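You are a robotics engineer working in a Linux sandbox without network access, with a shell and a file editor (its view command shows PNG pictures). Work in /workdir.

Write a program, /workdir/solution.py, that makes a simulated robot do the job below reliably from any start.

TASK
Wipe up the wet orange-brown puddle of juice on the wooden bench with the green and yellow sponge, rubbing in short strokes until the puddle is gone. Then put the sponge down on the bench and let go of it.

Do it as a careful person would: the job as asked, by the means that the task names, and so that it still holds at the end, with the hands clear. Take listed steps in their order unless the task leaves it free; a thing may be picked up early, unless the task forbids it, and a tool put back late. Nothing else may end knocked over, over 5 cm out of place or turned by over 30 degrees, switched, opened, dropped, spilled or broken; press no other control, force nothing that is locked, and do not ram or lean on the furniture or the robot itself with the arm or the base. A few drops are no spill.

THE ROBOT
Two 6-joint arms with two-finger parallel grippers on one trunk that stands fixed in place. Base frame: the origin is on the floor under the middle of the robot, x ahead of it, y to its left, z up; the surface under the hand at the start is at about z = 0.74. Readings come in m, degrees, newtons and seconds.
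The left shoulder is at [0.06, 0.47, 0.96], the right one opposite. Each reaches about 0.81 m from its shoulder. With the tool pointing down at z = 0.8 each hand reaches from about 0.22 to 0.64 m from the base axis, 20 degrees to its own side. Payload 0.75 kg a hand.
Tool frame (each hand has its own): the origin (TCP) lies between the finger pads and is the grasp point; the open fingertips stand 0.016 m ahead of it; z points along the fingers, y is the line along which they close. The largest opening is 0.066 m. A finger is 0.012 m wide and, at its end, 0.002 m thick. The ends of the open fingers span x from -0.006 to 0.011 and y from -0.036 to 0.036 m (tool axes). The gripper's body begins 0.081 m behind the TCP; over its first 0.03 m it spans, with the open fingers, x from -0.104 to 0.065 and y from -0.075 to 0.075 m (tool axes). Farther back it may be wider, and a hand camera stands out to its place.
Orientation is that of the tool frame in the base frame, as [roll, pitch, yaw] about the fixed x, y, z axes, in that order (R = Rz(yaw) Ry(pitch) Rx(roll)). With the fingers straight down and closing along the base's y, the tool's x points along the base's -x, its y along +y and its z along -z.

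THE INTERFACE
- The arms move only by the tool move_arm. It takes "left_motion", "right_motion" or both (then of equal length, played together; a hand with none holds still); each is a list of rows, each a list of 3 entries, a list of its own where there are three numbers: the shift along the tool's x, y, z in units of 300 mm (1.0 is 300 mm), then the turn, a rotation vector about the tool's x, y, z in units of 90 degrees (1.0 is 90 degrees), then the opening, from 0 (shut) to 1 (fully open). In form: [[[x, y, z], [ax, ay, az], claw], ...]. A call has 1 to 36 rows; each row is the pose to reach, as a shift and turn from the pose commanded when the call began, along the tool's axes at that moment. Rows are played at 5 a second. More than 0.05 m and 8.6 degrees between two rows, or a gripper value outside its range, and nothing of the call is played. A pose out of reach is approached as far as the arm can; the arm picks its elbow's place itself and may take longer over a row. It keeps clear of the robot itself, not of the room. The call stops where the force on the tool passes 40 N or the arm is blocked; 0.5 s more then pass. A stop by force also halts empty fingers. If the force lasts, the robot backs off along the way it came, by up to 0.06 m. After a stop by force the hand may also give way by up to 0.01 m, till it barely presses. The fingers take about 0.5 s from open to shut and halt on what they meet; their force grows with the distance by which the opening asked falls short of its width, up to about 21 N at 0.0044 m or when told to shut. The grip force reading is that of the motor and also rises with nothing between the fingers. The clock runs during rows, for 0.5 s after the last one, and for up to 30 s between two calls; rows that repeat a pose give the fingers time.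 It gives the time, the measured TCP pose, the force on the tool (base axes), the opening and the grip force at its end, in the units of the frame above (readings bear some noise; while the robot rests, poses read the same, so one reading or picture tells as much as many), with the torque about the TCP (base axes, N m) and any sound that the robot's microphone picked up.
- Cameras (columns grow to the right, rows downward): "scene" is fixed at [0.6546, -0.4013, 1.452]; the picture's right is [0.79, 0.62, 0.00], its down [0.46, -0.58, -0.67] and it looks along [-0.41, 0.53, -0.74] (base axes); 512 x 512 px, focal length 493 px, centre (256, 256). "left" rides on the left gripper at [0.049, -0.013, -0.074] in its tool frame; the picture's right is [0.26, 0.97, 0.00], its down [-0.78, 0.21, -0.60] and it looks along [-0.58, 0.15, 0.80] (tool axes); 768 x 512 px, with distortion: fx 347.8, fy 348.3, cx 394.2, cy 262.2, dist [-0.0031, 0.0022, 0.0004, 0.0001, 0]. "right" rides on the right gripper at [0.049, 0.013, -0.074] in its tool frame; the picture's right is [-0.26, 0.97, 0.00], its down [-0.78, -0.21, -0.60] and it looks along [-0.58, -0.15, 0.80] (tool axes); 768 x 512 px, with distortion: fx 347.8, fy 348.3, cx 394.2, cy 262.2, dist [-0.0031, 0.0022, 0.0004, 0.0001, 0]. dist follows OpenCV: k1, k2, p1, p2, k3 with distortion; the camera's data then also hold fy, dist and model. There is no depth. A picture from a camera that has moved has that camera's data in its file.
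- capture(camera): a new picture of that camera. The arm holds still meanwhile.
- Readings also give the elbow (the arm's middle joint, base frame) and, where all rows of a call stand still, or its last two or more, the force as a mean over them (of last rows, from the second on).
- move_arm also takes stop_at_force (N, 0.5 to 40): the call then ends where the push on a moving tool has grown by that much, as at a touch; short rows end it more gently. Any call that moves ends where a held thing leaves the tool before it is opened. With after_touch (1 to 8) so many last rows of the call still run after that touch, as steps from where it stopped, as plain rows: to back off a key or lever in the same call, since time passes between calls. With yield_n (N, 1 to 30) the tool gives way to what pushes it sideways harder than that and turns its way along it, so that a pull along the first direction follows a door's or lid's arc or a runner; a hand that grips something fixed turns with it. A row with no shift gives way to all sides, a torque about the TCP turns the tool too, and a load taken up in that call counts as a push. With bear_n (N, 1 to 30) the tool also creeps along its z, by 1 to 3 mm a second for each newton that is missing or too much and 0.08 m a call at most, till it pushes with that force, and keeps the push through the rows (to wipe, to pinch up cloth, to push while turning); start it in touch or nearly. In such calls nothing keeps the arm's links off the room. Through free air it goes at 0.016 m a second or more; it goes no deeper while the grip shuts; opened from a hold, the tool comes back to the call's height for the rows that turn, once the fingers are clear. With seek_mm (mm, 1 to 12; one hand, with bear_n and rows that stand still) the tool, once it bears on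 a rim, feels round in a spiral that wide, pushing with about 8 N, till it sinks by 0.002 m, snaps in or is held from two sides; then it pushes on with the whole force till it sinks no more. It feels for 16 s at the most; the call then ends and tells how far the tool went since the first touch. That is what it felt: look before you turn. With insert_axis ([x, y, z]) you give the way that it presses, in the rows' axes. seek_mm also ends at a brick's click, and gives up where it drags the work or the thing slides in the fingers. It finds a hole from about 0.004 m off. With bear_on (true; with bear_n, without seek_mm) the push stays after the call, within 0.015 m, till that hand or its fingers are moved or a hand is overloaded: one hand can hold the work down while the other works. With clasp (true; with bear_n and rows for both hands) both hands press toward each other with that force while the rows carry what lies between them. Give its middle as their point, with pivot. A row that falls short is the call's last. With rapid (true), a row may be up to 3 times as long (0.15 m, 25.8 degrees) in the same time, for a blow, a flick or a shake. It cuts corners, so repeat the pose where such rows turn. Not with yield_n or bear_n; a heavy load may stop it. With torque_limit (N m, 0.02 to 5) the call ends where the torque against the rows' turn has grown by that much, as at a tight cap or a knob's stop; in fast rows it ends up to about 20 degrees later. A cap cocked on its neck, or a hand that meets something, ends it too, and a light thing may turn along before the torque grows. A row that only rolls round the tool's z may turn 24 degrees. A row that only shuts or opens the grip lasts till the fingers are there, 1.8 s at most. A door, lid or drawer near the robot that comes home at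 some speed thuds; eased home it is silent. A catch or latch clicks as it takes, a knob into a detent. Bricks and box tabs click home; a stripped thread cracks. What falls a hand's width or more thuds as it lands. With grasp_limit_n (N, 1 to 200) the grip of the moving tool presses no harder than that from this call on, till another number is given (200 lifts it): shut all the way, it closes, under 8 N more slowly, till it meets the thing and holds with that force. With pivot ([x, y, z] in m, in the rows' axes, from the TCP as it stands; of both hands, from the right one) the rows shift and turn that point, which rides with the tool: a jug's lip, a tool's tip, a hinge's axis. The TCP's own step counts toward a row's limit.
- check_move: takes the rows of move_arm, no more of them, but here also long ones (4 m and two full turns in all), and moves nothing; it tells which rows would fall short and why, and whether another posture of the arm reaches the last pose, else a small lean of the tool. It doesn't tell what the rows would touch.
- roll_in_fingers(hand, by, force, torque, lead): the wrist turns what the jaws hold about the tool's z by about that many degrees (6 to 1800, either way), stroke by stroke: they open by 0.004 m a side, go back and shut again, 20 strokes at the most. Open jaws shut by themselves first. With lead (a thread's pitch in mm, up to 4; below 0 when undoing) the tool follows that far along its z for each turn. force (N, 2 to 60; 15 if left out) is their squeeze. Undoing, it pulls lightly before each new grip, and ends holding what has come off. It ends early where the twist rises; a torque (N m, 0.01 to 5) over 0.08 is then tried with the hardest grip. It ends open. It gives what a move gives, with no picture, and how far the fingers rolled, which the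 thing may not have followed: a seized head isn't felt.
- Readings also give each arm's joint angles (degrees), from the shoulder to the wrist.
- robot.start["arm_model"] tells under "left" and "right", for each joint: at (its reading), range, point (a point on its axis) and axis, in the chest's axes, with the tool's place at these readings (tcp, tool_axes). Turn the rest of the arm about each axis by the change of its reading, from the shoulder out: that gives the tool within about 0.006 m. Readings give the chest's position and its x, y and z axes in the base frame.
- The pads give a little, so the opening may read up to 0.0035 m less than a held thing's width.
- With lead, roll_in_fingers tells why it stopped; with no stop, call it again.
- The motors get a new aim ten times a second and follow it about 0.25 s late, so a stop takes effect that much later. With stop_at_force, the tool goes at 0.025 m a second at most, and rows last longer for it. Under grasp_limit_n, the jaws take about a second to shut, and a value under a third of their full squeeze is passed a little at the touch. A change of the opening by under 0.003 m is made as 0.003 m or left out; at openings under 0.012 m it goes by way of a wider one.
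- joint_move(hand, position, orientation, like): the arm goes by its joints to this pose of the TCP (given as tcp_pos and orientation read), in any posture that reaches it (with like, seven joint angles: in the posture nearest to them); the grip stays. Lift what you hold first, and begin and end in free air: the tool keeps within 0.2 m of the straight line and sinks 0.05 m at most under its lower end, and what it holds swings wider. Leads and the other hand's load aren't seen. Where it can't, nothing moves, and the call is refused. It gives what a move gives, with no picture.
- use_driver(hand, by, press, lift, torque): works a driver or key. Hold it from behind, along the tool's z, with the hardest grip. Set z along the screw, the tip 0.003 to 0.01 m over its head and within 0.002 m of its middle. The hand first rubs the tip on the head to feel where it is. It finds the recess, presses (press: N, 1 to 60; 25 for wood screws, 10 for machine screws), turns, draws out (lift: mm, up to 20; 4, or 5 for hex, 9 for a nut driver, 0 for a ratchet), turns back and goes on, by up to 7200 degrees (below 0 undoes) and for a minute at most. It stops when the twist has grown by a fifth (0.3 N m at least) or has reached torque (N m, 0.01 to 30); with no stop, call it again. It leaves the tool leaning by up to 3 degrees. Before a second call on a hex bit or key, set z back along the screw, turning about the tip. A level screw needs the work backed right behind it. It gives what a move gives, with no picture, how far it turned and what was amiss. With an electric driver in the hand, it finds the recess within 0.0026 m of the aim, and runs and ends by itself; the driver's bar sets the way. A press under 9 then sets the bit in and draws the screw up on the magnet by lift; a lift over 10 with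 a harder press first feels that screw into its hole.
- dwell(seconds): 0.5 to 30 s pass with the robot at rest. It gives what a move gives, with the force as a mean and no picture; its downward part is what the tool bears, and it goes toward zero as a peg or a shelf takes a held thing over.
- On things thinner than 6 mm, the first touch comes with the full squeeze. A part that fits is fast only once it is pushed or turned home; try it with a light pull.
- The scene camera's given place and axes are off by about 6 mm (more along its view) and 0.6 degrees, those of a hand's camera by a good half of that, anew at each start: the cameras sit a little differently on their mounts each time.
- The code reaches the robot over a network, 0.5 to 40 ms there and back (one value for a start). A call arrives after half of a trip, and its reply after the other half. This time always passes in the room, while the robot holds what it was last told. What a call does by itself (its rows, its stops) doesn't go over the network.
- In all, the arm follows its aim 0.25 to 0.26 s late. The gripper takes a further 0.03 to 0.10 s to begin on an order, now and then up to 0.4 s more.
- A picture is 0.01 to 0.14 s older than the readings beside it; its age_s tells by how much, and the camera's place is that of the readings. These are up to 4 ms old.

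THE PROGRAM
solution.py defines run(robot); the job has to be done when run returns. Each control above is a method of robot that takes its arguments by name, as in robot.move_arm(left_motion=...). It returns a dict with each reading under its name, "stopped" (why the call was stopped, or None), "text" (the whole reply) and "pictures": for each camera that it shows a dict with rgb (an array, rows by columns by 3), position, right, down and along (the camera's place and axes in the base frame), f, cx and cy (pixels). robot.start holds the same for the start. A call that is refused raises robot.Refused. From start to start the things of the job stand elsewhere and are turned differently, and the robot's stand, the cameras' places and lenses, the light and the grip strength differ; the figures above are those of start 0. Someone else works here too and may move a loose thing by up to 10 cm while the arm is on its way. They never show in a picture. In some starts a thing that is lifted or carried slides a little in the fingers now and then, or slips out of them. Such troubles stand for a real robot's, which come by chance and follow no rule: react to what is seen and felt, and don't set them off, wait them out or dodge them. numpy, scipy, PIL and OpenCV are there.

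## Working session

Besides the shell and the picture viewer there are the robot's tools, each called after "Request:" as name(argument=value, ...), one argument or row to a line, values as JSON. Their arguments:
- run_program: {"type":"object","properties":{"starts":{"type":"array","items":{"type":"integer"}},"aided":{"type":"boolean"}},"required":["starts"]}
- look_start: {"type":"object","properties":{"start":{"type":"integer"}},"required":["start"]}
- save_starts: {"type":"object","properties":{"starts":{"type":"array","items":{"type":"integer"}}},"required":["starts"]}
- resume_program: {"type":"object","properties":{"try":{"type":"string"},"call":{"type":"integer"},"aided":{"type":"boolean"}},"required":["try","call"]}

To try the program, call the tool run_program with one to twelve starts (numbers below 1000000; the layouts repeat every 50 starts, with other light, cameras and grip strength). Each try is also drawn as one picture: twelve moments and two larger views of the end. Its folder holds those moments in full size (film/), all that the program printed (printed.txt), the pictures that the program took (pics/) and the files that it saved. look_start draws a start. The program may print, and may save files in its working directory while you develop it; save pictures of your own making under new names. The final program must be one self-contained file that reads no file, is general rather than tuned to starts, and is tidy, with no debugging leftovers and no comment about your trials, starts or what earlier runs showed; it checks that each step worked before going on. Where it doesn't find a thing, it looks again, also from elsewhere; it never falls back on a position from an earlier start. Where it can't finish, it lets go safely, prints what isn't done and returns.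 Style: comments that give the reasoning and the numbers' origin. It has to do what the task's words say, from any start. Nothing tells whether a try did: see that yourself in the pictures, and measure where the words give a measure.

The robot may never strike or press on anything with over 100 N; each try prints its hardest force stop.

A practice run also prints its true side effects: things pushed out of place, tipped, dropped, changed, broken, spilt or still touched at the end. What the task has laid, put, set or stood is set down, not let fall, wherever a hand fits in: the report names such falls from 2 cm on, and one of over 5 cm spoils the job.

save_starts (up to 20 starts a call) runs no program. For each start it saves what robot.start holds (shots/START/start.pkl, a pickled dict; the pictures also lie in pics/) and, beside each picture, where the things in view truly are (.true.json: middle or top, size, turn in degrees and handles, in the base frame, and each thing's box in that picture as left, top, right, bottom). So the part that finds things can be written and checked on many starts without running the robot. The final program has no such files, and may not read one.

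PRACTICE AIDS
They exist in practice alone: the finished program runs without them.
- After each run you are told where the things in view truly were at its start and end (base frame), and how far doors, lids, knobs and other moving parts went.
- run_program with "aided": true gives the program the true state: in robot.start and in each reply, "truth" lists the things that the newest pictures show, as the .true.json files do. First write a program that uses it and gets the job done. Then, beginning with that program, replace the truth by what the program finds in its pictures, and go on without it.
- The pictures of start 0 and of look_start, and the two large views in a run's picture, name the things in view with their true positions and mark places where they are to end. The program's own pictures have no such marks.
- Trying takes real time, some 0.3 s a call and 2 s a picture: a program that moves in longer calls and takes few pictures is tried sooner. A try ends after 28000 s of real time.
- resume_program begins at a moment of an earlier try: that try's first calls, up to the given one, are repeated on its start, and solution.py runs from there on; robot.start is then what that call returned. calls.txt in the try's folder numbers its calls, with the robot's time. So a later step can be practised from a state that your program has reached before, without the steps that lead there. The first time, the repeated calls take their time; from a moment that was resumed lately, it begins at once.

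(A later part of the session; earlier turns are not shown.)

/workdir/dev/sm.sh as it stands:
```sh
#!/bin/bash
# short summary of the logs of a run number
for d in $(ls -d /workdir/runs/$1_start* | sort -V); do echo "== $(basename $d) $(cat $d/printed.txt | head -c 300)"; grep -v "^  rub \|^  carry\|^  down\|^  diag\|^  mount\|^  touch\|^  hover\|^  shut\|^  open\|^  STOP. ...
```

```bash
cd /workdir; sed -n 1,520p dev/main.py
```

```text
from collections import namedtuple
from functools import partial

import cv2
import numpy as np
from scipy.ndimage import distance_transform_edt, map_coordinates
from scipy.spatial.transform import Rotation as Rot

UP = np.array([0.0, 0.0, 1.0])
BENCH_Z = 0.74
LENGTH, WIDTH, HEIGHT = 0.094, 0.064, 0.032
CORNER, PAD = 0.0075, 0.006
FINGER = np.array([[0.0128, 0.0425, -0.004], [0.0092, 0.0327, 0.016],
                   [-0.0011, 0.0326, 0.016], [-0.0113, 0.0353, -0.014]])
TIPS = np.array([0.004, 0.0, 0.016])
CELL = 0.002
MAP = np.stack(np.meshgrid(np.arange(0.12, 0.72, CELL), np.arange(-0.46, 0.46, CELL), indexing="ij"), -1)
ROLL = np.radians(8)
DEPTH = 0.018
SQUEEZE = 0.68
STROKE = 0.06
MARGIN = 0.025
CARRY = 0.015

np.set_printoptions(precision=1, suppress=True, linewidth=200)  #DBG
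_out = open('log.txt', 'w')  #DBG
def log(*a): print(*a, file=_out, flush=True)  #DBG
def state(tag, arm, sponge):  #DBG
    if sponge is None: return log(tag, arm.shot, 'NONE')  #DBG
    H = turn(heading_of(arm.axes) * UP).T  #DBG
    log('  %-6s' % tag, '#%d' % arm.shot, 'q %.2f' % sponge.support, 'tips', tips_in(arm, sponge) * 1000, 'roll %.1f' % np.degrees(roll_in(arm, sponge)),  #DBG
        'yaw %.1f' % np.degrees(np.arcsin(-sponge.axes[:, 0] @ arm.axes[:, 1])), 'n', np.degrees(H @ sponge.axes[:, 2])[:2], 'top', sponge.top * 1000, 'z %.1f' % (arm.tcp[2] * 1000))  #DBG
def reading(tag, arm):  #DBG
    r = arm.reply  #DBG
    log('  %-6s' % tag, 't %.1f' % r['time'], 'tcp', arm.tcp * 1000, 'F', np.array(r[arm.hand + '_ft_force']), 'gap %.1f' % (r[arm.hand + '_finger_gap'] * 1000), 'grip', arm.grip, r.get('stopped') or '')  #DBG

Sponge = namedtuple("Sponge", "top axes support")


class Slipped(Exception):
    pass


class Stuck(Exception):
    pass


def turn(vector):
    return Rot.from_rotvec(vector).as_matrix()


def turn_of(matrix):
    return Rot.from_matrix(matrix).as_rotvec()


def wrap(angle):
    return (angle + np.pi) % (2 * np.pi) - np.pi


def bearing(vector):
    return np.arctan2(vector[1], vector[0])


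def angle_between(a, b):
    return np.arccos(np.clip(a @ b, -1, 1))


def tool_axes(heading, lean, roll=0.0):
    return turn(heading * UP) @ turn([roll, 0, 0]) @ turn([0, -lean, 0]) @ np.diag([-1.0, 1.0, -1.0])


def heading_of(axes):
    return bearing(axes[:, 1]) - np.pi / 2


class View:
    def __init__(self, picture):
        self.rgb = picture["rgb"].astype(np.float32)
        self.place = np.array(picture["position"], float)
        self.axes = Rot.from_matrix(np.c_[picture["right"], picture["down"], picture["along"]]).as_matrix()
        self.focal = np.array([picture["f"], picture.get("fy", picture["f"])])
        self.centre = np.array([picture["cx"], picture["cy"]])

    def project(self, points):
        local = (points - self.place) @ self.axes
        return self.centre + self.focal * local[..., :2] / np.maximum(local[..., 2:], 1e-3)

    def from_above(self, z):
        uv = self.project(np.dstack([MAP, np.full(MAP.shape[:2], z)])).astype(np.float32)
        return cv2.remap(self.rgb, uv[..., 0], uv[..., 1], cv2.INTER_LINEAR)


def sample(image, uv):
    return map_coordinates(image, [uv[..., 1], uv[..., 0]], order=1, cval=np.nan)


def brightness(rgb):
    return cv2.GaussianBlur(np.log(rgb[..., 0] + 6), (0, 0), 1.0)


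def greenness(rgb):
    r, g, _ = cv2.split(rgb)
    return cv2.GaussianBlur((g - r) / (g + r + 4), (0, 0), 1.2)


def normals(tangents):
    return np.c_[tangents[:, 1], -tangents[:, 0]] / np.linalg.norm(tangents, axis=1, keepdims=True)


def find_edges(read, uv, outward, reach):
    steps = np.arange(-reach - 2, reach + 2.01, 0.5)
    values = read(uv[:, None] + steps[:, None] * outward[:, None])
    rise, steps = np.nan_to_num(values[:, 8:] - values[:, :-8]), steps[4:-4]
    top = rise.max(1)
    weight = np.clip(rise - 0.6 * top[:, None], 0, None) * (abs(steps - steps[rise.argmax(1), None]) <= 3)
    offset = (weight * steps).sum(1) / (weight.sum(1) + 1e-9)
    return uv + offset[:, None] * outward, top, np.isfinite(values).all(1)


def fit_outline(outline, start, spread, reaches):
    x = start.copy()
    for reach in reaches:
        model, outward, read = outline(x, reach)
        edges, rise, inside = find_edges(read, model(x), outward, reach)
        seen = inside & (rise > 0.12)

        def miss(x):
            return ((model(x) - edges) * outward).sum(1)

        for k in range(4):
            r = miss(x)
            slope = np.stack([miss(x + 1e-5 * e) - r for e in np.eye(len(x))], 1) / 1e-5
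            weight = 0.3 * seen / (1 + (r / max(0.7, reach / (2 + 2 * k))) ** 2)
            x = x - np.linalg.solve(slope.T @ (weight[:, None] * slope) + np.diag(spread ** -2.0),
                                    slope.T @ (weight * r) + (x - start) / spread ** 2)
    return x, np.sum(seen & (abs(miss(x)) < 2)) / max(inside.sum(), 0.75 * len(inside))


def fit_fingers(view, tcp, axes):
    read = partial(sample, brightness(view.rgb))
    points, along = [], []
    for side in (1, -1):
        corners = FINGER * [1, side, 1]
        for a, b in zip(corners[:-1], corners[1:]):
            points += [a + t * (b - a) for t in np.linspace(0.15, 0.85, 14)]
            along += [side * (a - b)] * 14
    points, along = np.array(points), np.array(along)

    def model(shift):
        return view.project(tcp + (points - shift) @ axes.T)

    outward = normals(model(-0.01 * along) - model(0))
    steps = np.arange(-0.012, 0.0121, 0.001)
    shifts = np.stack(np.meshgrid(steps, steps, steps[::2]), -1).reshape(-1, 1, 3)
    uv, out = model(shifts)[:, ::2], 3 * outward[::2]
    contrast = np.clip(read(uv + out) - read(uv - out), -0.5, 0.6).sum(1)
    return fit_outline(lambda shift, reach: (model, outward, read), shifts[np.nanargmax(contrast), 0],
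                       np.full(3, 0.01), (6, 3))


def pad_corners():
    arcs = []
    for k, signs in enumerate(((1, 1), (-1, 1), (-1, -1), (1, -1))):
        angles = np.radians(np.arange(0, 91, 15) + 90 * k)
        arcs.append(signs * (np.array([LENGTH, WIDTH]) / 2 - CORNER)
                    + CORNER * np.c_[np.cos(angles), np.sin(angles)])
    ring = np.vstack(arcs)
    return np.vstack([np.c_[ring, np.full(len(ring), z)] for z in (0, -PAD)])


def fit_sponge(view, top, axes, spread, reaches):
    body, green, light = pad_corners(), greenness(view.rgb), brightness(view.rgb)

    def pixels(x, points):
        return view.project(top + x[:3] + points @ (turn(x[3:]) @ axes).T)

    def outline(x, reach):
        uv = pixels(x, body)
        hull = cv2.convexHull(uv.astype(np.float32), returnPoints=False)[:, 0]
        hull = np.r_[hull, hull[0]]
        sides = np.diff(uv[hull], axis=0)
        way = np.r_[0, np.cumsum(np.linalg.norm(sides, axis=1))]
        at = (np.arange(160) + 0.5) / 160 * way[-1]
        points = np.stack([np.interp(at, way, column) for column in body[hull].T], 1)
        outward = normals(sides[np.searchsorted(way, at) - 1])
        band = ((pixels(x, points) - pixels(x, points * [1, 1, 0])) * outward).sum(1, keepdims=True)
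        flank = band > max(2.5, reach / 2)
        return (partial(pixels, points=points), outward,
                lambda uv: np.where(flank, 0.5 * sample(light, uv), -sample(green, uv)))

    x, support = fit_outline(outline, np.zeros(6), np.array(spread), reaches)
    return Sponge(top + x[:3], turn(x[3:]) @ axes, support)


def blobs(mask, smallest):
    opened = cv2.morphologyEx(mask.astype(np.uint8), cv2.MORPH_OPEN, np.ones((smallest, smallest), np.uint8))
    count, labels = cv2.connectedComponents(opened)
    return [labels == k for k in range(1, count)]


def green_patches(view):
    rgb = cv2.blur(view.from_above(BENCH_Z + HEIGHT), (2, 2))
    found = []
    for blob in blobs((greenness(rgb) > 0.02) & (rgb[..., 2] < 0.75 * rgb[..., 1]), 5):
        area = blob.sum() * CELL ** 2
        if not 0.3 < area / (LENGTH * WIDTH) < 2.0:
            continue
        box = cv2.boxPoints(cv2.minAreaRect((1000 * MAP[blob]).astype(np.float32))) / 1000
        short, long = sorted((box[1] - box[0], box[2] - box[1]), key=np.linalg.norm)
        if np.linalg.norm(long) < 1.6 * LENGTH and area > 0.6 * np.linalg.norm(long) * np.linalg.norm(short):
            found.append((np.r_[box.mean(0), BENCH_Z + HEIGHT], bearing(long)))
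    return found


def find_sponge(view, fixed=False):
    spread = [0.02, 0.02, 0.02, 0.005, 0.005, 0.3] if fixed else [0.02, 0.02, 0.015, 0.06, 0.06, 0.3]
    fits = []
    for top, heading in green_patches(view):
        size = view.focal[0] * WIDTH / np.linalg.norm(top - view.place)
        reaches = [max(3, round(size * share)) for share in (0.25, 0.15, 0.06, 0.03, 0.01)]
        fits += [fit_sponge(view, top, turn((heading + extra) * UP), spread, reaches) for extra in (0, np.pi / 2)]
    best = max(fits, key=lambda fit: fit.support, default=None)
    if best is None or best.support < 0.6:
        return None
    if fixed:
        ray = best.top - view.place
        return best._replace(top=view.place + ray * (BENCH_Z + HEIGHT - view.place[2]) / ray[2])
    return best


def follow_sponge(view, last):
    fit = fit_sponge(view, last.top, last.axes, [0.01] * 3 + [0.06] * 3, (30, 15, 8, 5, 3))
    if fit.support < 0.8 and (anew := find_sponge(view)) and anew.support > fit.support:
        fit = facing(anew, bearing(last.axes[:, 0]))
    return fit if fit.support > 0.55 else None


def facing(sponge, heading):
    ahead = sponge.axes[:, 0] @ turn(heading * UP)[:, 0] > 0
    return sponge if ahead else sponge._replace(axes=sponge.axes @ turn(np.pi * UP))


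def redness(view):
    r, g, b = cv2.split(cv2.GaussianBlur(view.from_above(BENCH_Z), (0, 0), 1.0))
    light, hue = np.log(r + 2) - 4.5, np.log((g + 2) / (r + 2))
    wood = (r > 20) & (hue < -0.15) & (hue > -0.9) & (b < 0.7 * g)
    terms = np.dstack([np.ones_like(light), light, light ** 2])
    a, y = terms[wood][::7], hue[wood][::7]
    weight = np.ones(len(y))
    for _ in range(8):
        curve = np.linalg.lstsq(a * weight[:, None], y * weight, rcond=None)[0]
        weight = (1 + ((a @ curve - y) / 0.03) ** 2) ** -0.5
    return np.where(r > 0.3 * np.percentile(r[r > 0], 95), terms @ curve - hue, np.nan)


def find_puddle(view):
    best = max(blobs(redness(view) > 0.1, 5), key=np.sum, default=None)
    return best if best is not None and 0.0025 < best.sum() * CELL ** 2 < 0.02 else None


def juice_in(view, patch, level):
    red = redness(view)
    np.savez_compressed('red%d' % Arm.shots if level < 0.1 else 'scene%d' % Arm.shots, red=red, ref=patch)  #DBG
    spots = blobs((red > level) & (distance_to(patch) < 0.012), 2)
    log('left', level, [int(s.sum() * 4) for s in spots], 'max %.3f' % np.nanmax(np.r_[0, red[distance_to(patch) < 0.012]]), 'mean %.3f' % np.nanmean(red[patch]), 'nan %.2f' % np.isnan(red[patch]).mean())  #DBG
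    return np.any(spots + [np.zeros_like(patch)], axis=0)


def middle(mask):
    return np.r_[MAP[mask].mean(0), BENCH_Z]


def distance_to(mask):
    return CELL * distance_transform_edt(~mask)


class Arm:
    def __init__(self, robot, hand):
        self.robot, self.hand, self.claw = robot, hand, 1.0
        self.note(robot.start)
        view = View(robot.start["pictures"][hand])
        self.mount_place = self.axes.T @ (view.place - self.tcp)
        self.mount_axes = self.axes.T @ view.axes
        self.mount_shift, self.mount_support = np.zeros(3), 0.0
        model = robot.start["arm_model"][hand]
        points = np.array(model["point"])
        self.shoulder = robot.start["chest position"] + points[1] @ np.array(robot.start["chest axes"])
        self.span = np.linalg.norm(points[3] - points[1]) + np.linalg.norm(points[5] - points[3])
        self.hand_length = np.linalg.norm(model["tcp"] - points[5])
        self.rest_z = self.posture = None

    def note(self, reply):
        self.tcp = np.array(reply[self.hand + "_tcp_pos"])
        self.axes = Rot.from_euler("xyz", reply[self.hand + "_orientation"], degrees=True).as_matrix()
        self.grip = reply[self.hand + "_grip_force"]
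        self.reply = reply  #DBG

    def motion(self, poses):
        return {self.hand + "_motion": [[(self.axes.T @ (tcp - self.tcp) / 0.3).tolist(),
                                         (turn_of(self.axes.T @ axes) / (np.pi / 2)).tolist(), self.claw]
                                        for tcp, axes in poses]}

    def play(self, poses, **options):
        reply = self.robot.move_arm(**self.motion(poses), **options)
        self.note(reply)
        if reply["stopped"]: reading('STOP', self)  #DBG
        return reply["stopped"]

    def outward(self, point):
        return bearing(point - self.shoulder)

    def line(self, start, end, step=0.03):
        (p, a), (q, b) = start, end
        yaw = (wrap(heading_of(b) - self.outward(q)) + self.outward(q)
               - wrap(heading_of(a) - self.outward(p)) - self.outward(p))
        rest = turn_of(turn(-yaw * UP) @ b @ a.T)
        count = int(np.ceil(max(np.linalg.norm(q - p) / step, (abs(yaw) + np.linalg.norm(rest)) / np.radians(8), 1)))
        return [(p + t * (q - p), turn(t * yaw * UP) @ turn(t * rest) @ a) for t in np.arange(1, count + 1) / count]

    def go(self, tcp, axes=None, step=0.03, settle=1, **options):
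        end = tcp, self.axes if axes is None else axes
        poses = self.line((self.tcp, self.axes), end, step)
        if len(poses) + settle > 36:
            if stopped := self.play(poses[:len(poses) // 2], **options):
                return stopped
            poses = self.line((self.tcp, self.axes), end, step)[:36 - settle]
        return self.play(poses + poses[-1:] * settle, **options)

    def spare_reach(self, tcp, axes):
        return self.span - np.linalg.norm(tcp - self.hand_length * axes[:, 2] - self.shoulder, axis=-1)

    def can_reach(self, poses):
        path = self.line((self.tcp, self.axes), poses[0], step=0.1)[::3] + poses
        text = self.robot.check_move(**self.motion(path))["text"]
        if "every row is in reach" not in text: log('  check:', text[:300])  #DBG
        return "every row is in reach" in text

    def set_claw(self, claw):
        self.claw = claw
        for _ in range(3):
            if not self.go(self.tcp, settle=3):
                return

    def rise(self):
        if self.tcp[2] < BENCH_Z + 0.12:
            self.go(np.r_[self.tcp[:2], BENCH_Z + 0.16])

    def park(self):
        tcp = np.array([0.30, 0.36 * np.sign(self.shoulder[1]), BENCH_Z + 0.26])
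        if np.linalg.norm(tcp - self.tcp) > 0.03:
            self.rise()
            self.go(tcp, tool_axes(self.outward(tcp), 0), step=0.04, settle=0)

    def look(self):
        view = View(self.robot.capture(camera=self.hand)["pictures"][self.hand])
        Arm.shots = self.shot = getattr(Arm, 'shots', 0) + 1  #DBG
        self.axes = view.axes @ self.mount_axes.T
        self.tcp = view.place - self.axes @ self.mount_place
        if self.claw == 1.0 and self.mount_support < 0.95:
            shift, support = fit_fingers(view, self.tcp, self.axes)
            log('  mount', self.hand, shift * 1000, '%.2f' % support)  #DBG
            if support > max(self.mount_support, 0.5):
                self.mount_shift, self.mount_support = shift, support
        view.place = view.place + self.axes @ self.mount_shift
        return view

    def look_at(self, point):
        frame = turn(self.outward(point) * UP)
        self.rise()
        self.go(point + frame @ [-0.08, 0, 0.19], frame @ tool_axes(0, np.radians(5)), step=0.04, settle=2)
        return self.look()


def tips_in(arm, sponge):
    return sponge.axes.T @ (arm.tcp + arm.axes @ TIPS - sponge.top)


def roll_in(arm, sponge):
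    return np.arcsin(sponge.axes[:, 2] @ arm.axes[:, 1])


def square_up(arm, sponge, shift, step):
    skew = np.arcsin(sponge.axes[:, 0] @ arm.axes[:, 1])
    axes = turn(skew * UP) @ turn(-roll_in(arm, sponge) * sponge.axes[:, 0]) @ arm.axes
    arm.go(arm.tcp + (arm.axes - axes) @ TIPS + levelled(sponge) @ sponge.axes @ shift, axes, step)


def levelled(sponge):
    return Rot.align_vectors([UP], [sponge.axes[:, 2]])[0].as_matrix()


def push_side(arm, top, heading):
    return 1 if turn(heading * UP)[:, 1] @ (top - arm.shoulder) > 0 else -1


def approach_point(height, lean, side):
    back = 0.002 + height * np.tan(lean) + np.clip(0.5 * (height - 0.02), 0, 0.025)
    return np.array([-back, -side * (0.8 * min(height, 0.025) - 0.001), height])


def grasp_poses(arm, top, heading, lean):
    side, frame = push_side(arm, top, heading), turn(heading * UP)
    rolled, upright = tool_axes(heading, lean, side * ROLL), tool_axes(heading, lean)
    return [(top + frame @ approach_point(0.08, lean, side) - rolled @ TIPS, rolled),
            (top - rolled @ TIPS, rolled),
            (top + frame @ [0, side * 0.01, -DEPTH] - upright @ TIPS, upright)]


def descend(arm, sponge, lean):
    side = push_side(arm, sponge.top, heading_of(arm.axes))
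    for height in (0.045, 0.025, 0.015, 0.008):
        high = height > 0.02
        axes = sponge.axes @ tool_axes(0, lean, side * ROLL) if high else arm.axes
        aim = sponge.top + sponge.axes @ approach_point(height, lean, side) - axes @ TIPS
        arm.go(arm.tcp + levelled(sponge) @ (aim - arm.tcp), axes, step=0.015 if high else 0.006, settle=2)
        last, sponge = sponge, follow_sponge(arm.look(), sponge)
        state('down', arm, sponge)  #DBG
        if sponge is None or disturbed(sponge, last):
            return None
    return sponge


def disturbed(sponge, last):
    return np.linalg.norm(sponge.top - last.top) > 0.015 or np.linalg.norm(turn_of(sponge.axes @ last.axes.T)) > 0.14


def slip_over(arm, sponge):
    side, level = np.sign(roll_in(arm, sponge)), levelled(sponge) @ sponge.axes
    for _ in range(12):
        along, across, height = tips_in(arm, sponge) * [1, side, 1]
        half = 0.033 * abs(np.sin(roll_in(arm, sponge)))
        if height < -half - 0.002:
            break
        drop = 0.004 if across > -0.0003 else np.clip(height + half - 0.004, 0, 0.004)
        push = 0.0032 if height < half else np.clip(0.0005 - across, 0, 0.0032)
        arm.go(arm.tcp + level @ [np.clip(-0.002 - along, -0.002, 0.002), side * push, -drop], step=0.003)
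        last, sponge = sponge, follow_sponge(arm.look(), sponge)
        state('diag', arm, sponge)  #DBG
        if sponge is None or disturbed(sponge, last):
            return None
    else:
        return None
    square_up(arm, sponge, [0, 0, -DEPTH - height], step=0.002)
    sponge = follow_sponge(arm.look(), sponge)
    state('in', arm, sponge)  #DBG
    return sponge if sponge and tips_in(arm, sponge)[2] < -0.012 and abs(roll_in(arm, sponge)) < ROLL else None


def back_out(arm):
    arm.go(arm.tcp + turn(heading_of(arm.axes) * UP) @ [-0.065, 0, 0.018], step=0.006)


def holding(arm):
    return arm.grip > 2.0


def check_grip(arm):
    if not holding(arm):
        raise Slipped


def bring(arm, point, height, axes, step):
    tcp = np.r_[point[:2], arm.rest_z + height]
    for _ in range(4):
        stopped = arm.go(tcp, axes, step)
        reading('carry', arm)  #DBG
        check_grip(arm)
        if not stopped and np.linalg.norm(tcp - arm.tcp) < 0.009:
            return


def carry(arm, point):
    bring(arm, arm.tcp, CARRY, None, 0.008)
    bring(arm, point, CARRY, turn(arm.outward(point) * UP) @ arm.posture, 0.02)


def touch_down(arm, force):
    bring(arm, arm.tcp, 0.003, None, 0.005)
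    arm.play([(arm.tcp, arm.axes)] * 6, bear_n=force)
    reading('touch', arm)  #DBG


def spread_over(low, high, cover):
    count = int(np.ceil((high - low) / cover - 1))
    return np.linspace(low + cover, high - cover, count) if count > 1 else [(low + high) / 2]


def rubbing_places(arm, cells, margin):
    frame = turn(arm.outward(np.r_[cells.mean(0), 0]) * UP)[:, :2]
    local = cells @ frame[:2]
    low, high = local.min(0) - margin, local.max(0) + margin
    centres = spread_over(low[1], high[1], STROKE / 2 + 0.022)
    return [frame @ [lane, centre] for k, lane in enumerate(spread_over(low[0], high[0], 0.042))
            for centre in (centres[::-1] if k % 2 else centres)], frame[:, 1]


def rub(arm, cells, margin):
    places, across = rubbing_places(arm, cells, margin)
    log('rub', len(places), 'places', np.array(places)[[0, -1], :2].ravel() * 1000)  #DBG
    carry(arm, places[0])
    touch_down(arm, 2)
    axes = turn((bearing(across) - np.pi / 2) * UP) @ arm.posture
    for place in places:
        for _ in range(3):
            centre = place + arm.tcp[2] * UP
            ends = [(centre + way * STROKE / 2 * across, axes) for way in (-1, 1, -1, 1, -1, 0)]
            poses = [pose for a, b in zip([(arm.tcp, arm.axes)] + ends, ends) for pose in arm.line(a, b, step=0.021)]
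            stopped = arm.play(poses[:36], bear_n=3)
            reading('rub', arm)  #DBG
            check_grip(arm)
            if not stopped:
                break


def slide_off(arm):
    arm.set_claw(1.0)
    guess = Sponge(arm.tcp + arm.axes @ TIPS + DEPTH * UP, turn(heading_of(arm.axes) * UP), 0)
    laid = sponge = follow_sponge(arm.look(), guess)
    state('open', arm, laid)  #DBG
    if laid is None:
```

```bash
cd /workdir; sed -n 512,720p dev/main.py
```

```text
                break


def slide_off(arm):
    arm.set_claw(1.0)
    guess = Sponge(arm.tcp + arm.axes @ TIPS + DEPTH * UP, turn(heading_of(arm.axes) * UP), 0)
    laid = sponge = follow_sponge(arm.look(), guess)
    state('open', arm, laid)  #DBG
    if laid is None:
        back_out(arm)
        return False
    for way in (0.006, 0.02, 0.02, 0.02, 0.02, 0.02):
        _, across, height = tips_in(arm, sponge)
        square_up(arm, sponge, [-way, -across, np.clip(-0.013 - height, 0, 0.007)], step=0.006)
        sponge = follow_sponge(arm.look(), sponge)
        state('out', arm, sponge)  #DBG
        if (sponge is None or np.linalg.norm(sponge.top - laid.top) > 0.03
                or angle_between(sponge.axes[:, 2], laid.axes[:, 2]) > 0.12):
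            return False
        if tips_in(arm, sponge)[0] < -LENGTH / 2 - 0.012:
            return True
    return False


def put_down(arm, spot):
    for _ in range(4):
        touch_down(arm, 1)
        if slide_off(arm):
            break
        log('  REGRIP')  #DBG
        arm.set_claw(SQUEEZE)
        if not holding(arm):
            arm.set_claw(1.0)
            break
        carry(arm, spot)
    else:
        raise Stuck("the sponge does not come out of the open fingers")
    arm.rise()
    sponge = find_sponge(arm.look())
    state('lies', arm, sponge)  #DBG
    return sponge


class Job:
    def __init__(self, robot):
        self.robot = robot
        self.left, self.right = Arm(robot, "left"), Arm(robot, "right")
        self.wiped, self.rounds = False, 0

    def other(self, arm):
        return self.right if arm is self.left else self.left

    def scene(self):
        return View(self.robot.capture(camera="scene")["pictures"]["scene"])

    def views(self):
        self.left.park()
        self.right.park()
        yield self.scene(), True
        for arm in (self.right, self.left):
            for x, y in ((0.42, 0.1), (0.34, -0.06), (0.5, 0.04), (0.48, 0.28)):
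                yield arm.look_at(np.array([x, y * np.sign(arm.shoulder[1]), BENCH_Z])), False
            arm.park()

    def search_puddle(self):
        for view, _ in self.views():
            if (puddle := find_puddle(view)) is not None:
                return view, puddle
        raise Stuck("no puddle is to be seen")

    def search_sponge(self):
        for view, fixed in self.views():
            if sponge := find_sponge(view, fixed):
                log('search found', fixed, sponge.top * 1000, sponge.support)  #DBG
                return sponge
        raise Stuck("the sponge is not to be seen lying flat on the bench")

    def choose_spot(self, view, puddle, sponge):
        points = np.dstack([MAP, np.full(MAP.shape[:2], BENCH_Z + HEIGHT)])
        spare = np.minimum(*(arm.spare_reach(points, tool_axes(0, 0)) for arm in (self.left, self.right)))
        strange = (abs(redness(view)) > 0.08) & (np.linalg.norm(MAP - sponge.top[:2], axis=2) > 0.09)
        clutter = cv2.blur(strange.astype(np.float32), (65, 65))
        score = np.minimum(spare, 0.08) + 2 * np.minimum(distance_to(puddle), 0.1) - 0.3 * clutter
        score[(MAP[..., 0] < 0.30) | (spare < 0.02)] = -np.inf
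        return points[np.unravel_index(score.argmax(), score.shape)]

    def grasp_options(self, sponge, wet):
        far = np.array(rubbing_places(self.left, wet, MARGIN)[0]) + (BENCH_Z + HEIGHT) * UP
        options = []
        for arm in (self.left, self.right):
            for heading in bearing(sponge.axes[:, 0]) + np.array([0, np.pi]):
                swing = abs(wrap(heading - arm.outward(sponge.top)))
                for lean in np.radians([5, 15, 25, 35, -5, -15, -25]):
                    spare = min(arm.spare_reach(*pose) for pose in grasp_poses(arm, sponge.top, heading, lean))
                    wipes = arm is self.left and arm.spare_reach(
                        far, tool_axes(arm.outward(far.mean(0)), lean)).min() > 0.015
                    cost = 3 * (lean - 0.12) ** 2 + 0.3 * max(swing - 1.2, 0) + 20 * max(0.03 - spare, 0) + 0.45 * (not wipes)
                    if spare > 0.005 and swing < 2.4:
                        options.append((cost, arm, heading, lean, wipes))
        return [option[1:] for option in sorted(options, key=lambda option: option[0])]

    def plan_grasp(self, sponge, wet):
        options = self.grasp_options(sponge, wet)
        for slack in (0.015, 0):
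            for arm, heading, lean, wipes in options:
                self.other(arm).park()
                arm.rise()
                if arm.can_reach(grasp_poses(arm, sponge.top - [slack, 0, 0], heading, lean)):
                    return arm, heading, lean, wipes
        raise Stuck("the sponge lies out of reach")

    def grasp(self, sponge, wet):
        for _ in range(8):
            sponge = sponge or self.search_sponge()
            arm, heading, lean, wipes = self.plan_grasp(sponge, wet)
            log('grasp', arm.hand, 'top', sponge.top * 1000, 'swing %.0f lean %.0f' % (np.degrees(wrap(heading - arm.outward(sponge.top))), np.degrees(lean)), 'wipes', wipes)  #DBG
            arm.go(*grasp_poses(arm, sponge.top, heading, lean)[0])
            expected, sponge = facing(sponge, heading), find_sponge(arm.look())
            if sponge is None:
                log('  NOT SEEN')  #DBG
                continue
            sponge = facing(sponge, heading)
            state('hover', arm, sponge)  #DBG
            if (np.linalg.norm((sponge.top - expected.top)[:2]) > 0.035
                    or angle_between(sponge.axes[:, 0], expected.axes[:, 0]) > 0.3):
                log('  MOVED')  #DBG
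                continue
            sponge = descend(arm, sponge, lean)
            sponge = sponge and slip_over(arm, sponge)
            if sponge:
                arm.set_claw(SQUEEZE)
                reading('shut', arm)  #DBG
                if holding(arm):
                    arm.rest_z, arm.posture = arm.tcp[2], turn(-heading_of(arm.axes) * UP) @ arm.axes
                    return arm, wipes
                arm.set_claw(1.0)
            log('  RETRY')  #DBG
            back_out(arm)
            arm.rise()
            sponge = find_sponge(arm.look())
        raise Stuck("the sponge could not be gripped")

    def wipe(self, wet, puddle, spot):
        for _ in range(2):
            rub(self.left, wet, min(MARGIN + 0.005 * self.rounds, 0.04))
            self.rounds += 1
            carry(self.left, spot)
            rest = juice_in(self.scene(), puddle, 0.14)
            if not rest.any():
                return
            wet = MAP[rest]

    def work(self):
        view = View(self.robot.start["pictures"]["scene"])
        sponge, puddle = find_sponge(view, fixed=True), find_puddle(view)
        if puddle is None:
            view, puddle = self.search_puddle()
        sponge = sponge or self.search_sponge()
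        centre, wet, spot = middle(puddle), MAP[puddle], self.choose_spot(view, puddle, sponge)
        self.right.park()
        close_up = find_puddle(self.left.look_at(centre))
        log('puddle', centre * 1000, puddle.sum() * 4, 'ref', None if close_up is None else (middle(close_up) * 1000, int(close_up.sum() * 4)), 'spot', spot * 1000)  #DBG
        if close_up is None:
            close_up = distance_to(puddle) < 0.02
        for _ in range(8):
            arm, wipes = self.grasp(sponge, wet)
            try:
                if wipes:
                    self.wipe(wet, puddle, spot)
                else:
                    carry(arm, spot)
                sponge = put_down(arm, spot)
            except Slipped:
                log('  SLIPPED')  #DBG
                arm.rise()
                arm.set_claw(1.0)
                sponge = None
                continue
            if wipes:
                rest = juice_in(self.left.look_at(centre), close_up, 0.07)
                if not rest.any():
                    self.wiped = True
                    return
                wet = MAP[rest] + (centre - middle(close_up))[:2]
        raise Stuck("the sponge keeps slipping out of the fingers")


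def run(robot):
    job = Job(robot)
    try:
        job.work()
    except Stuck as why:
        print("Not done:", why)
        log("Not done:", why)  #DBG
    job.left.park()
    job.right.park()
    log('END wiped', job.wiped, job.left.reply['time'])  #DBG
```

```bash
cd /workdir; dev/sm.sh 013 140
```

```text
== 013_start3 
puddle [401.7  89.8 740. ] 4928 ref (([418.4,  90.7, 740. ]), 5652) spot [300.   0. 772.]
grasp right top [ 462.9 -134.4  772. ] swing 88 lean 5 wipes False
  in     #11 q 0.98 tips [ -0.2  -0.1 -18.6] roll -0.1 yaw 0.2 n [ 4.1 -1.2] top [ 474.3 -118.9  766. ] z 763.5
  out    #13 q 0.91 tips [-10.1  -0.1 -27.2] roll 0.2 yaw -2.8 n [1.4 3.5] top [303.8  -3.6 765.9] z 755.1
  out    #14 q 0.90 tips [-31.2   0.2 -25.7] roll 0.7 yaw -3.5 n [0.8 4.1] top [301.1  -3.8 765.4] z 756.3
  out    #15 q 0.97 tips [-51.2   0.7 -17.4] roll -0.3 yaw -3.0 n [0.9 4. ] top [299.9  -3.8 764.4] z 764.0
  out    #16 q 0.96 tips [-70.2  -0.4 -12.2] roll 0.0 yaw 0.2 n [1.3 3.9] top [297.4  -3.1 764.2] z 769.7
  lies   #17 q 1.00 tips [-75.4   1.1 113.2] roll 0.3 yaw 1.6 n [3.1 4.2] top [310.  -10.6 764.1] z 896.6
grasp left top [310.  -10.6 764.1] swing -47 lean 5 wipes True
  in     #28 q 0.92 tips [  0.2  -0.6 -14.7] roll 0.5 yaw -0.9 n [-0.3 -3.3] top [308.  -26.7 770.9] z 772.4
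rub 6 places [371.5 112.5 429.6  72.1]
left 0.14 [] max 0.035 mean 0.006 nan 0.00
  out    #30 q 0.97 tips [ -8.1   0.  -22.4] roll 0.4 yaw 0.4 n [-3.2 -2.4] top [303.9   1.8 771.5] z 765.1
  out    #31 q 0.89 tips [-32.2  -0.3 -24.9] roll 1.0 yaw 1.5 n [-3.3 -1.3] top [303.8   1.9 772.5] z 762.1
  out    #32 q 0.96 tips [-52.6  -0.3 -16. ] roll -0.3 yaw 0.4 n [-3.7 -1.4] top [304.2   1.3 773.5] z 770.4
  out    #33 q 0.97 tips [-72.    1.1 -12.5] roll -0.5 yaw -0.4 n [-3.7 -1.7] top [303.6   0.7 775. ] z 774.3
  lies   #34 q 1.00 tips [-80.5  -1.9 105. ] roll -0.8 yaw -1.3 n [-1.2 -2.1] top [314.7  -1.2 776.1] z 895.6
left 0.07 [] max 0.028 mean 0.000 nan 0.00
END wiped True 126.7
== 013_start4 
puddle [502.  107.1 740. ] 5144 ref (([505.2, 119.4, 740. ]), 4972) spot [300.   0. 772.]
grasp left top [283.9 -36.6 772. ] swing -3 lean 5 wipes True
  in     #12 q 0.99 tips [ -1.5   0.2 -19.9] roll 1.2 yaw 0.0 n [ 2.5 -4.4] top [302.4 -34.3 764.4] z 760.7
rub 6 places [467.9 122.7 532.   96.1]
left 0.14 [] max 0.029 mean 0.009 nan 0.40
  out    #14 q 0.95 tips [-10.2  -0.7 -22.7] roll -0.0 yaw -0.1 n [ 1.6 -4.6] top [303.5   0.6 764.4] z 758.2
  out    #15 q 0.91 tips [-23.   -0.7 -22.3] roll -0.4 yaw 3.7 n [ 1.6 -4.8] top [298.7   9.7 764.3] z 758.8
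  out    #16 q 0.95 tips [-30.7  -0.4 -15.8] roll 0.9 yaw 3.0 n [ 2.9 -4.1] top [294.7  20.  763.9] z 765.8
  out    #17 q 0.96 tips [-48.6   0.8 -12.1] roll 1.1 yaw 1.3 n [ 1.6 -2.9] top [292.   21.2 763.4] z 768.9
  out    #18 q 1.00 tips [-69.    2.7 -12.3] roll -0.0 yaw -0.0 n [ 1.7 -3. ] top [289.2  20.8 762.6] z 768.6
  lies   #19 q 1.00 tips [-78.7  -1.1 116.5] roll -0.4 yaw -1.4 n [ 4.1 -3.3] top [299.5  28.5 763. ] z 900.6
left 0.07 [] max 0.033 mean 0.000 nan 0.00
END wiped True 106.9
== 013_start7 
puddle [442.2 106.8 740. ] 5336 ref (([449.9,  97.6, 740. ]), 5236) spot [300.   0. 772.]
grasp right top [ 514.2 -109.8  772. ] swing -20 lean 5 wipes False
  in     #12 q 0.83 tips [ -2.8   1.1 -18.2] roll -0.7 yaw 1.3 n [0.5 0.8] top [521.5 -95.9 770.3] z 768.2
  out    #14 q 0.81 tips [-10.3   0.4 -18.4] roll -0.0 yaw 1.8 n [ 0.3 -0.3] top [303.6   0.5 771.1] z 769.0
  out    #15 q 0.91 tips [-30.6   0.3 -14.5] roll -0.2 yaw -0.5 n [ 0.1 -0.7] top [304.1   0.5 770.8] z 772.5
  out    #16 q 0.96 tips [-52.3   0.5 -11.2] roll 0.1 yaw -0.9 n [-0.1 -0.4] top [304.1   0.8 770.2] z 775.1
  out    #17 q 0.90 tips [-72.   -1.  -11.1] roll 0.5 yaw 0.5 n [ 0.  -0.3] top [304.   1. 770.] z 775.2
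  lies   #18 q 1.00 tips [-74.7  -2.  110.6] roll 0.7 yaw 0.6 n [ 1.6 -0.1] top [303.7  -0.3 770. ] z 898.8
grasp left top [303.7  -0.3 770. ] swing -55 lean 5 wipes True
  in     #28 q 0.92 tips [ -2.3   0.1 -17.5] roll 0.2 yaw 0.5 n [-1.6  0.6] top [307.8  -8.1 770.7] z 769.5
rub 6 places [407.5 126.7 473.2  92. ]
left 0.14 [] max 0.033 mean 0.007 nan 0.00
  out    #30 q 0.96 tips [-10.5  -0.4 -18.5] roll 0.5 yaw -0.3 n [-0.5  0.8] top [304.3  -1.5 770. ] z 767.8
  out    #31 q 0.93 tips [-35.    0.  -24.3] roll 0.9 yaw 0.9 n [-1.1  1.8] top [304.5  -1.6 770.9] z 762.2
  out    #32 q 0.97 tips [-54.8  -0.5 -17.9] roll -0.1 yaw 1.1 n [-1.4  1.4] top [304.5  -2.  771.3] z 768.5
  out    #33 q 1.00 tips [-75.3  -1.2 -10.9] roll -0.6 yaw -0.0 n [-1.3  1.1] top [304.1  -2.5 771.4] z 775.2
  lies   #34 q 1.00 tips [-82.    0.1 106.9] roll -0.3 yaw -0.1 n [1.  1.3] top [301.9  -5.5 771.6] z 896.2
left 0.07 [] max 0.032 mean 0.003 nan 0.00
END wiped True 123.7
== 013_start9 
puddle [406.5 118.5 740. ] 5200 ref (([400.1, 106.8, 740. ]), 5132) spot [300.   0. 772.]
grasp right top [ 412.9 -165.5  772. ] swing 48 lean 5 wipes False
  in     #11 q 0.96 tips [ -0.5  -0.2 -16.1] roll -0.7 yaw 1.0 n [1.3 1.3] top [ 418.2 -165.8  768. ] z 768.1
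  out    #13 q 0.84 tips [ -9.1   0.8 -24.5] roll 0.2 yaw 0.4 n [-0.3  2.3] top [300.7   0.5 768. ] z 759.6
  out    #14 q 0.81 tips [-33.6   0.1 -26.1] roll -0.3 yaw 0.4 n [-0.6  1.6] top [300.8   0.5 768. ] z 757.7
  out    #15 q 0.92 tips [-53.7   0.3 -17.8] roll 0.2 yaw -0.8 n [-0.7  2.1] top [301.2   0.9 767.6] z 765.3
  out    #16 q 0.91 tips [-73.6  -0.6 -11.7] roll 0.3 yaw -0.2 n [-0.6  2. ] top [301.3   1.  767.9] z 771.6
  lies   #17 q 1.00 tips [-79.4   0.6 109.8] roll 0.2 yaw 1.0 n [1.2 2.3] top [308.4  -2.2 768.1] z 895.4
grasp left top [308.4  -2.2 768.1] swing -57 lean 5 wipes True
  in     #27 q 0.96 tips [ -3.8   0.6 -18.5] roll 0.4 yaw 0.6 n [-1.3  2.3] top [308.9  -6.8 770.2] z 767.9
rub 6 places [374.1 140.3 436.9 102.6]
left 0.14 [] max 0.050 mean -0.058 nan 0.92
  out    #29 q 0.89 tips [-11.9  -0.7 -23.4] roll 0.4 yaw -1.2 n [0.5 1.7] top [305.1  -4.1 769.5] z 762.6
  out    #30 q 0.89 tips [-35.8  -0.5 -25.1] roll 0.2 yaw -1.6 n [-0.   2.3] top [306.3  -3.4 769.3] z 760.6
  out    #31 q 0.99 tips [-56.2  -0.2 -17.5] roll 0.2 yaw -0.0 n [0.  2.3] top [307.4  -3.1 769. ] z 767.9
  out    #32 q 0.97 tips [-76.1  -1.9 -12.7] roll -0.6 yaw 0.2 n [0.2 1.8] top [308.3  -2.8 768.9] z 772.8
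  lies   #33 q 1.00 tips [-80.6  -0.9 108.3] roll -0.5 yaw 0.5 n [1.5 2. ] top [302.2  -4.5 769.3] z 896.0
left 0.07 [] max 0.028 mean -0.002 nan 0.00
END wiped True 119.9
== 013_start10 
puddle [396.  93. 740.] 4804 ref (([389.2, 109.9, 740. ]), 4956) spot [300.   0. 772.]
grasp left top [280.6 -44.6 772. ] swing 28 lean 5 wipes True
  in     #12 q 0.99 tips [ -0.4  -0.7 -16.7] roll 0.5 yaw 1.1 n [3.2 1.9] top [285.7 -32.9 771.7] z 771.1
rub 6 places [365.7 116.7 423.4  75.6]
left 0.14 [] max 0.070 mean -0.013 nan 0.00
  out    #14 q 0.96 tips [ -8.6  -0.6 -18.6] roll 0.5 yaw -1.7 n [1.8 2.4] top [304.3  -0.3 770.8] z 768.7
  out    #15 q 0.94 tips [-33.1  -0.7 -22.6] roll 1.1 yaw 0.0 n [1.5 3.6] top [305.3  -0.3 770.5] z 764.9
  out    #16 q 0.99 tips [-53.6  -0.2 -14.8] roll -0.2 yaw 0.7 n [1.  3.6] top [304.7  -1.2 770.5] z 772.6
  out    #17 q 0.99 tips [-73.7   1.  -12.5] roll -0.3 yaw -0.1 n [1.  3.3] top [304.5  -1.3 769.9] z 774.7
  lies   #18 q 1.00 tips [-80.7   3.6 106.4] roll -0.2 yaw 0.4 n [3.  3.4] top [293.4  -3.1 770.6] z 896.7
left 0.07 [] max 0.063 mean -0.004 nan 0.00
END wiped True 78.9
== 013_start11 solution.py:265: RuntimeWarning: Mean of empty slice
  log('left', level, [int(s.sum() * 4) for s in spots], 'max %.3f' % np.nanmax(np.r_[0, red[distance_to(patch) < 0.012]]), 'mean %.3f' % np.nanmean(red[patch]), 'nan %.2f' % np.isnan(red[patch]).mean())  #DBG
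puddle [459.3 100.2 740. ] 5368 ref (([446.8, 114. , 740. ]), 5308) spot [300.   0. 772.]
grasp left top [407.9 -15.2 772. ] swing 24 lean 15 wipes True
  in     #11 q 0.99 tips [ -2.   -0.9 -18.7] roll -0.1 yaw 0.4 n [ 1.9 -0.2] top [403.  -12.1 770.1] z 767.9
rub 6 places [424.1 120.9 490.3  85.7]
left 0.14 [] max 0.000 mean nan nan 1.00
  out    #13 q 0.84 tips [-10.8  -0.5 -25.8] roll 0.8 yaw 0.0 n [1.5 0.4] top [305.1  -1.6 769.5] z 760.5
  out    #14 q 0.88 tips [-34.3  -1.  -25.4] roll 0.5 yaw 0.4 n [1.1 0.9] top [305.4  -1.6 768.7] z 760.4
  out    #15 q 0.95 tips [-54.8   0.5 -17.1] roll -0.4 yaw 0.2 n [1.  0.5] top [305.4  -2.5 767.9] z 768.2
  out    #16 q 0.96 tips [-74.1   1.8 -12.8] roll -0.0 yaw -0.9 n [1.1 0.5] top [305.1  -2.1 767.3] z 772.4
  lies   #17 q 1.00 tips [-79.    1.8 110.2] roll 0.1 yaw -0.3 n [2.6 0.7] top [301.6   1.5 767.4] z 897.6
left 0.07 [] max 0.027 mean -0.001 nan 0.00
END wiped True 79.3
== 013_start12 
puddle [390.3  60.8 740. ] 5272 ref (([405.9,  74.5, 740. ]), 4996) spot [300. -38. 772.]
grasp right top [ 362. -220.  772.] swing 56 lean 5 wipes False
  in     #11 q 1.00 tips [ -5.5  -0.3 -19.2] roll 0.2 yaw -0.8 n [-3.3 -1.9] top [ 383.7 -223.6  773.6] z 770.5
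  out    #13 q 0.88 tips [-12.6   0.4 -23.4] roll -0.1 yaw 0.4 n [-0.9 -4.7] top [304.6 -32.9 775. ] z 767.9
  out    #14 q 0.82 tips [-31.9   0.1 -23. ] roll -0.2 yaw 3.5 n [-1.1 -4.8] top [303.6 -37.6 774.7] z 767.6
  out    #15 q 0.88 tips [-47.7   0.8 -14.6] roll 0.3 yaw 0.3 n [-0.9 -4.5] top [303.2 -41.3 774.5] z 775.6
  out    #16 q 0.86 tips [-67.5   1.8 -12.4] roll 0.5 yaw 0.7 n [-0.7 -4.2] top [305.1 -42.5 774.8] z 778.1
  lies   #17 q 1.00 tips [-74.7  -3.1 104.5] roll 0.1 yaw -0.6 n [ 0.5 -4.7] top [291.5 -34.3 775.2] z 896.0
grasp left top [291.5 -34.3 775.2] swing -57 lean 5 wipes True
  in     #28 q 0.93 tips [ -2.    0.5 -18.8] roll 0.6 yaw 0.3 n [2.2 1.7] top [309.2 -35.2 768.9] z 766.4
rub 6 places [359.   85.3 419.7  40.5]
left 0.14 [] max 0.019 mean -0.001 nan 0.00
  out    #30 q 0.85 tips [-13.8  -0.3 -28.5] roll -0.1 yaw 0.5 n [ 2.2 -0.5] top [304.8 -41.2 768.5] z 756.8
  out    #31 q 0.91 tips [-35.   -0.9 -24.6] roll 0.8 yaw -0.8 n [1.6 0.3] top [305.6 -40.1 767.5] z 760.1
  out    #32 q 0.94 tips [-54.4  -0.7 -16.6] roll 0.2 yaw -1.6 n [1.6 0.3] top [305.9 -39.4 766.9] z 768.0
  out    #33 q 0.97 tips [-74.8  -0.8 -12.2] roll -0.5 yaw -0.2 n [ 1.6 -0.2] top [306.4 -39.4 766. ] z 772.2
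  lies   #34 q 1.00 tips [-81.   -3.4 109.6] roll -0.7 yaw -1.2 n [ 3.9 -0.3] top [308.8 -32.9 766. ] z 897.0
left 0.07 [] max 0.028 mean 0.000 nan 0.00
END wiped True 120.3
== 013_start13 
puddle [405.1 102.1 740. ] 5320 ref (([407.2, 118.1, 740. ]), 5020) spot [300.   0. 772.]
grasp right top [ 377.7 -124.9  772. ] swing -58 lean 5 wipes False
  in     #12 q 0.99 tips [ -5.    0.7 -20.1] roll 0.6 yaw 0.1 n [-2.4  3.9] top [ 382.7 -112.2  769.1] z 765.1
  out    #14 q 0.75 tips [-14.5  -0.3 -28.5] roll -0.3 yaw -1.4 n [2.  3.1] top [300.3   6.  766.6] z 755.0
  out    #15 q 0.82 tips [-37.9   0.4 -25.7] roll -0.2 yaw -0.1 n [1.8 3. ] top [299.6   6.7 765. ] z 756.7
  out    #16 q 0.88 tips [-57.5  -1.2 -18. ] roll -0.2 yaw -0.3 n [1.8 2.9] top [299.1   6.7 764.3] z 764.5
  out    #17 q 0.86 tips [-76.9  -1.4 -13.3] roll 0.4 yaw -0.2 n [2.  3.2] top [297.8   6.6 763.6] z 769.4
  lies   #18 q 1.00 tips [-83.5   1.2 114.8] roll 0.5 yaw 1.0 n [3.6 3.5] top [307.3  -2.9 762.9] z 898.5
grasp left top [307.3  -2.9 762.9] swing -53 lean 5 wipes True
  in     #29 q 0.94 tips [  0.3   0.8 -17.9] roll 1.4 yaw -1.4 n [3.3 0.6] top [309.1   2.1 767.4] z 765.6
rub 6 places [372.3 125.1 435.7  84.6]
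left 0.14 [] max 0.000 mean -0.177 nan 0.97
  out    #31 q 0.94 tips [-10.5  -0.5 -18.7] roll 0.3 yaw 0.9 n [ 1.8 -4.5] top [303.9  -4.3 767.2] z 764.9
  out    #32 q 0.94 tips [-34.9  -0.6 -22.9] roll 1.6 yaw 1.5 n [ 1.7 -2.8] top [302.7  -5.2 766.4] z 760.5
  out    #33 q 0.99 tips [-54.3   1.2 -14.6] roll 0.5 yaw 1.2 n [ 1.4 -2.4] top [300.5  -5.6 765.7] z 768.6
  out    #34 q 1.00 tips [-74.2   1.8 -13.6] roll -0.2 yaw -0.1 n [ 1.4 -2.5] top [298.7  -6.3 765. ] z 769.3
  lies   #35 q 1.00 tips [-82.2  -0.1 110.9] roll -0.6 yaw -1.3 n [ 3.6 -2.8] top [307.7   1.7 765.9] z 897.6
left 0.07 [] max 0.028 mean -0.002 nan 0.00
END wiped True 124.2
```

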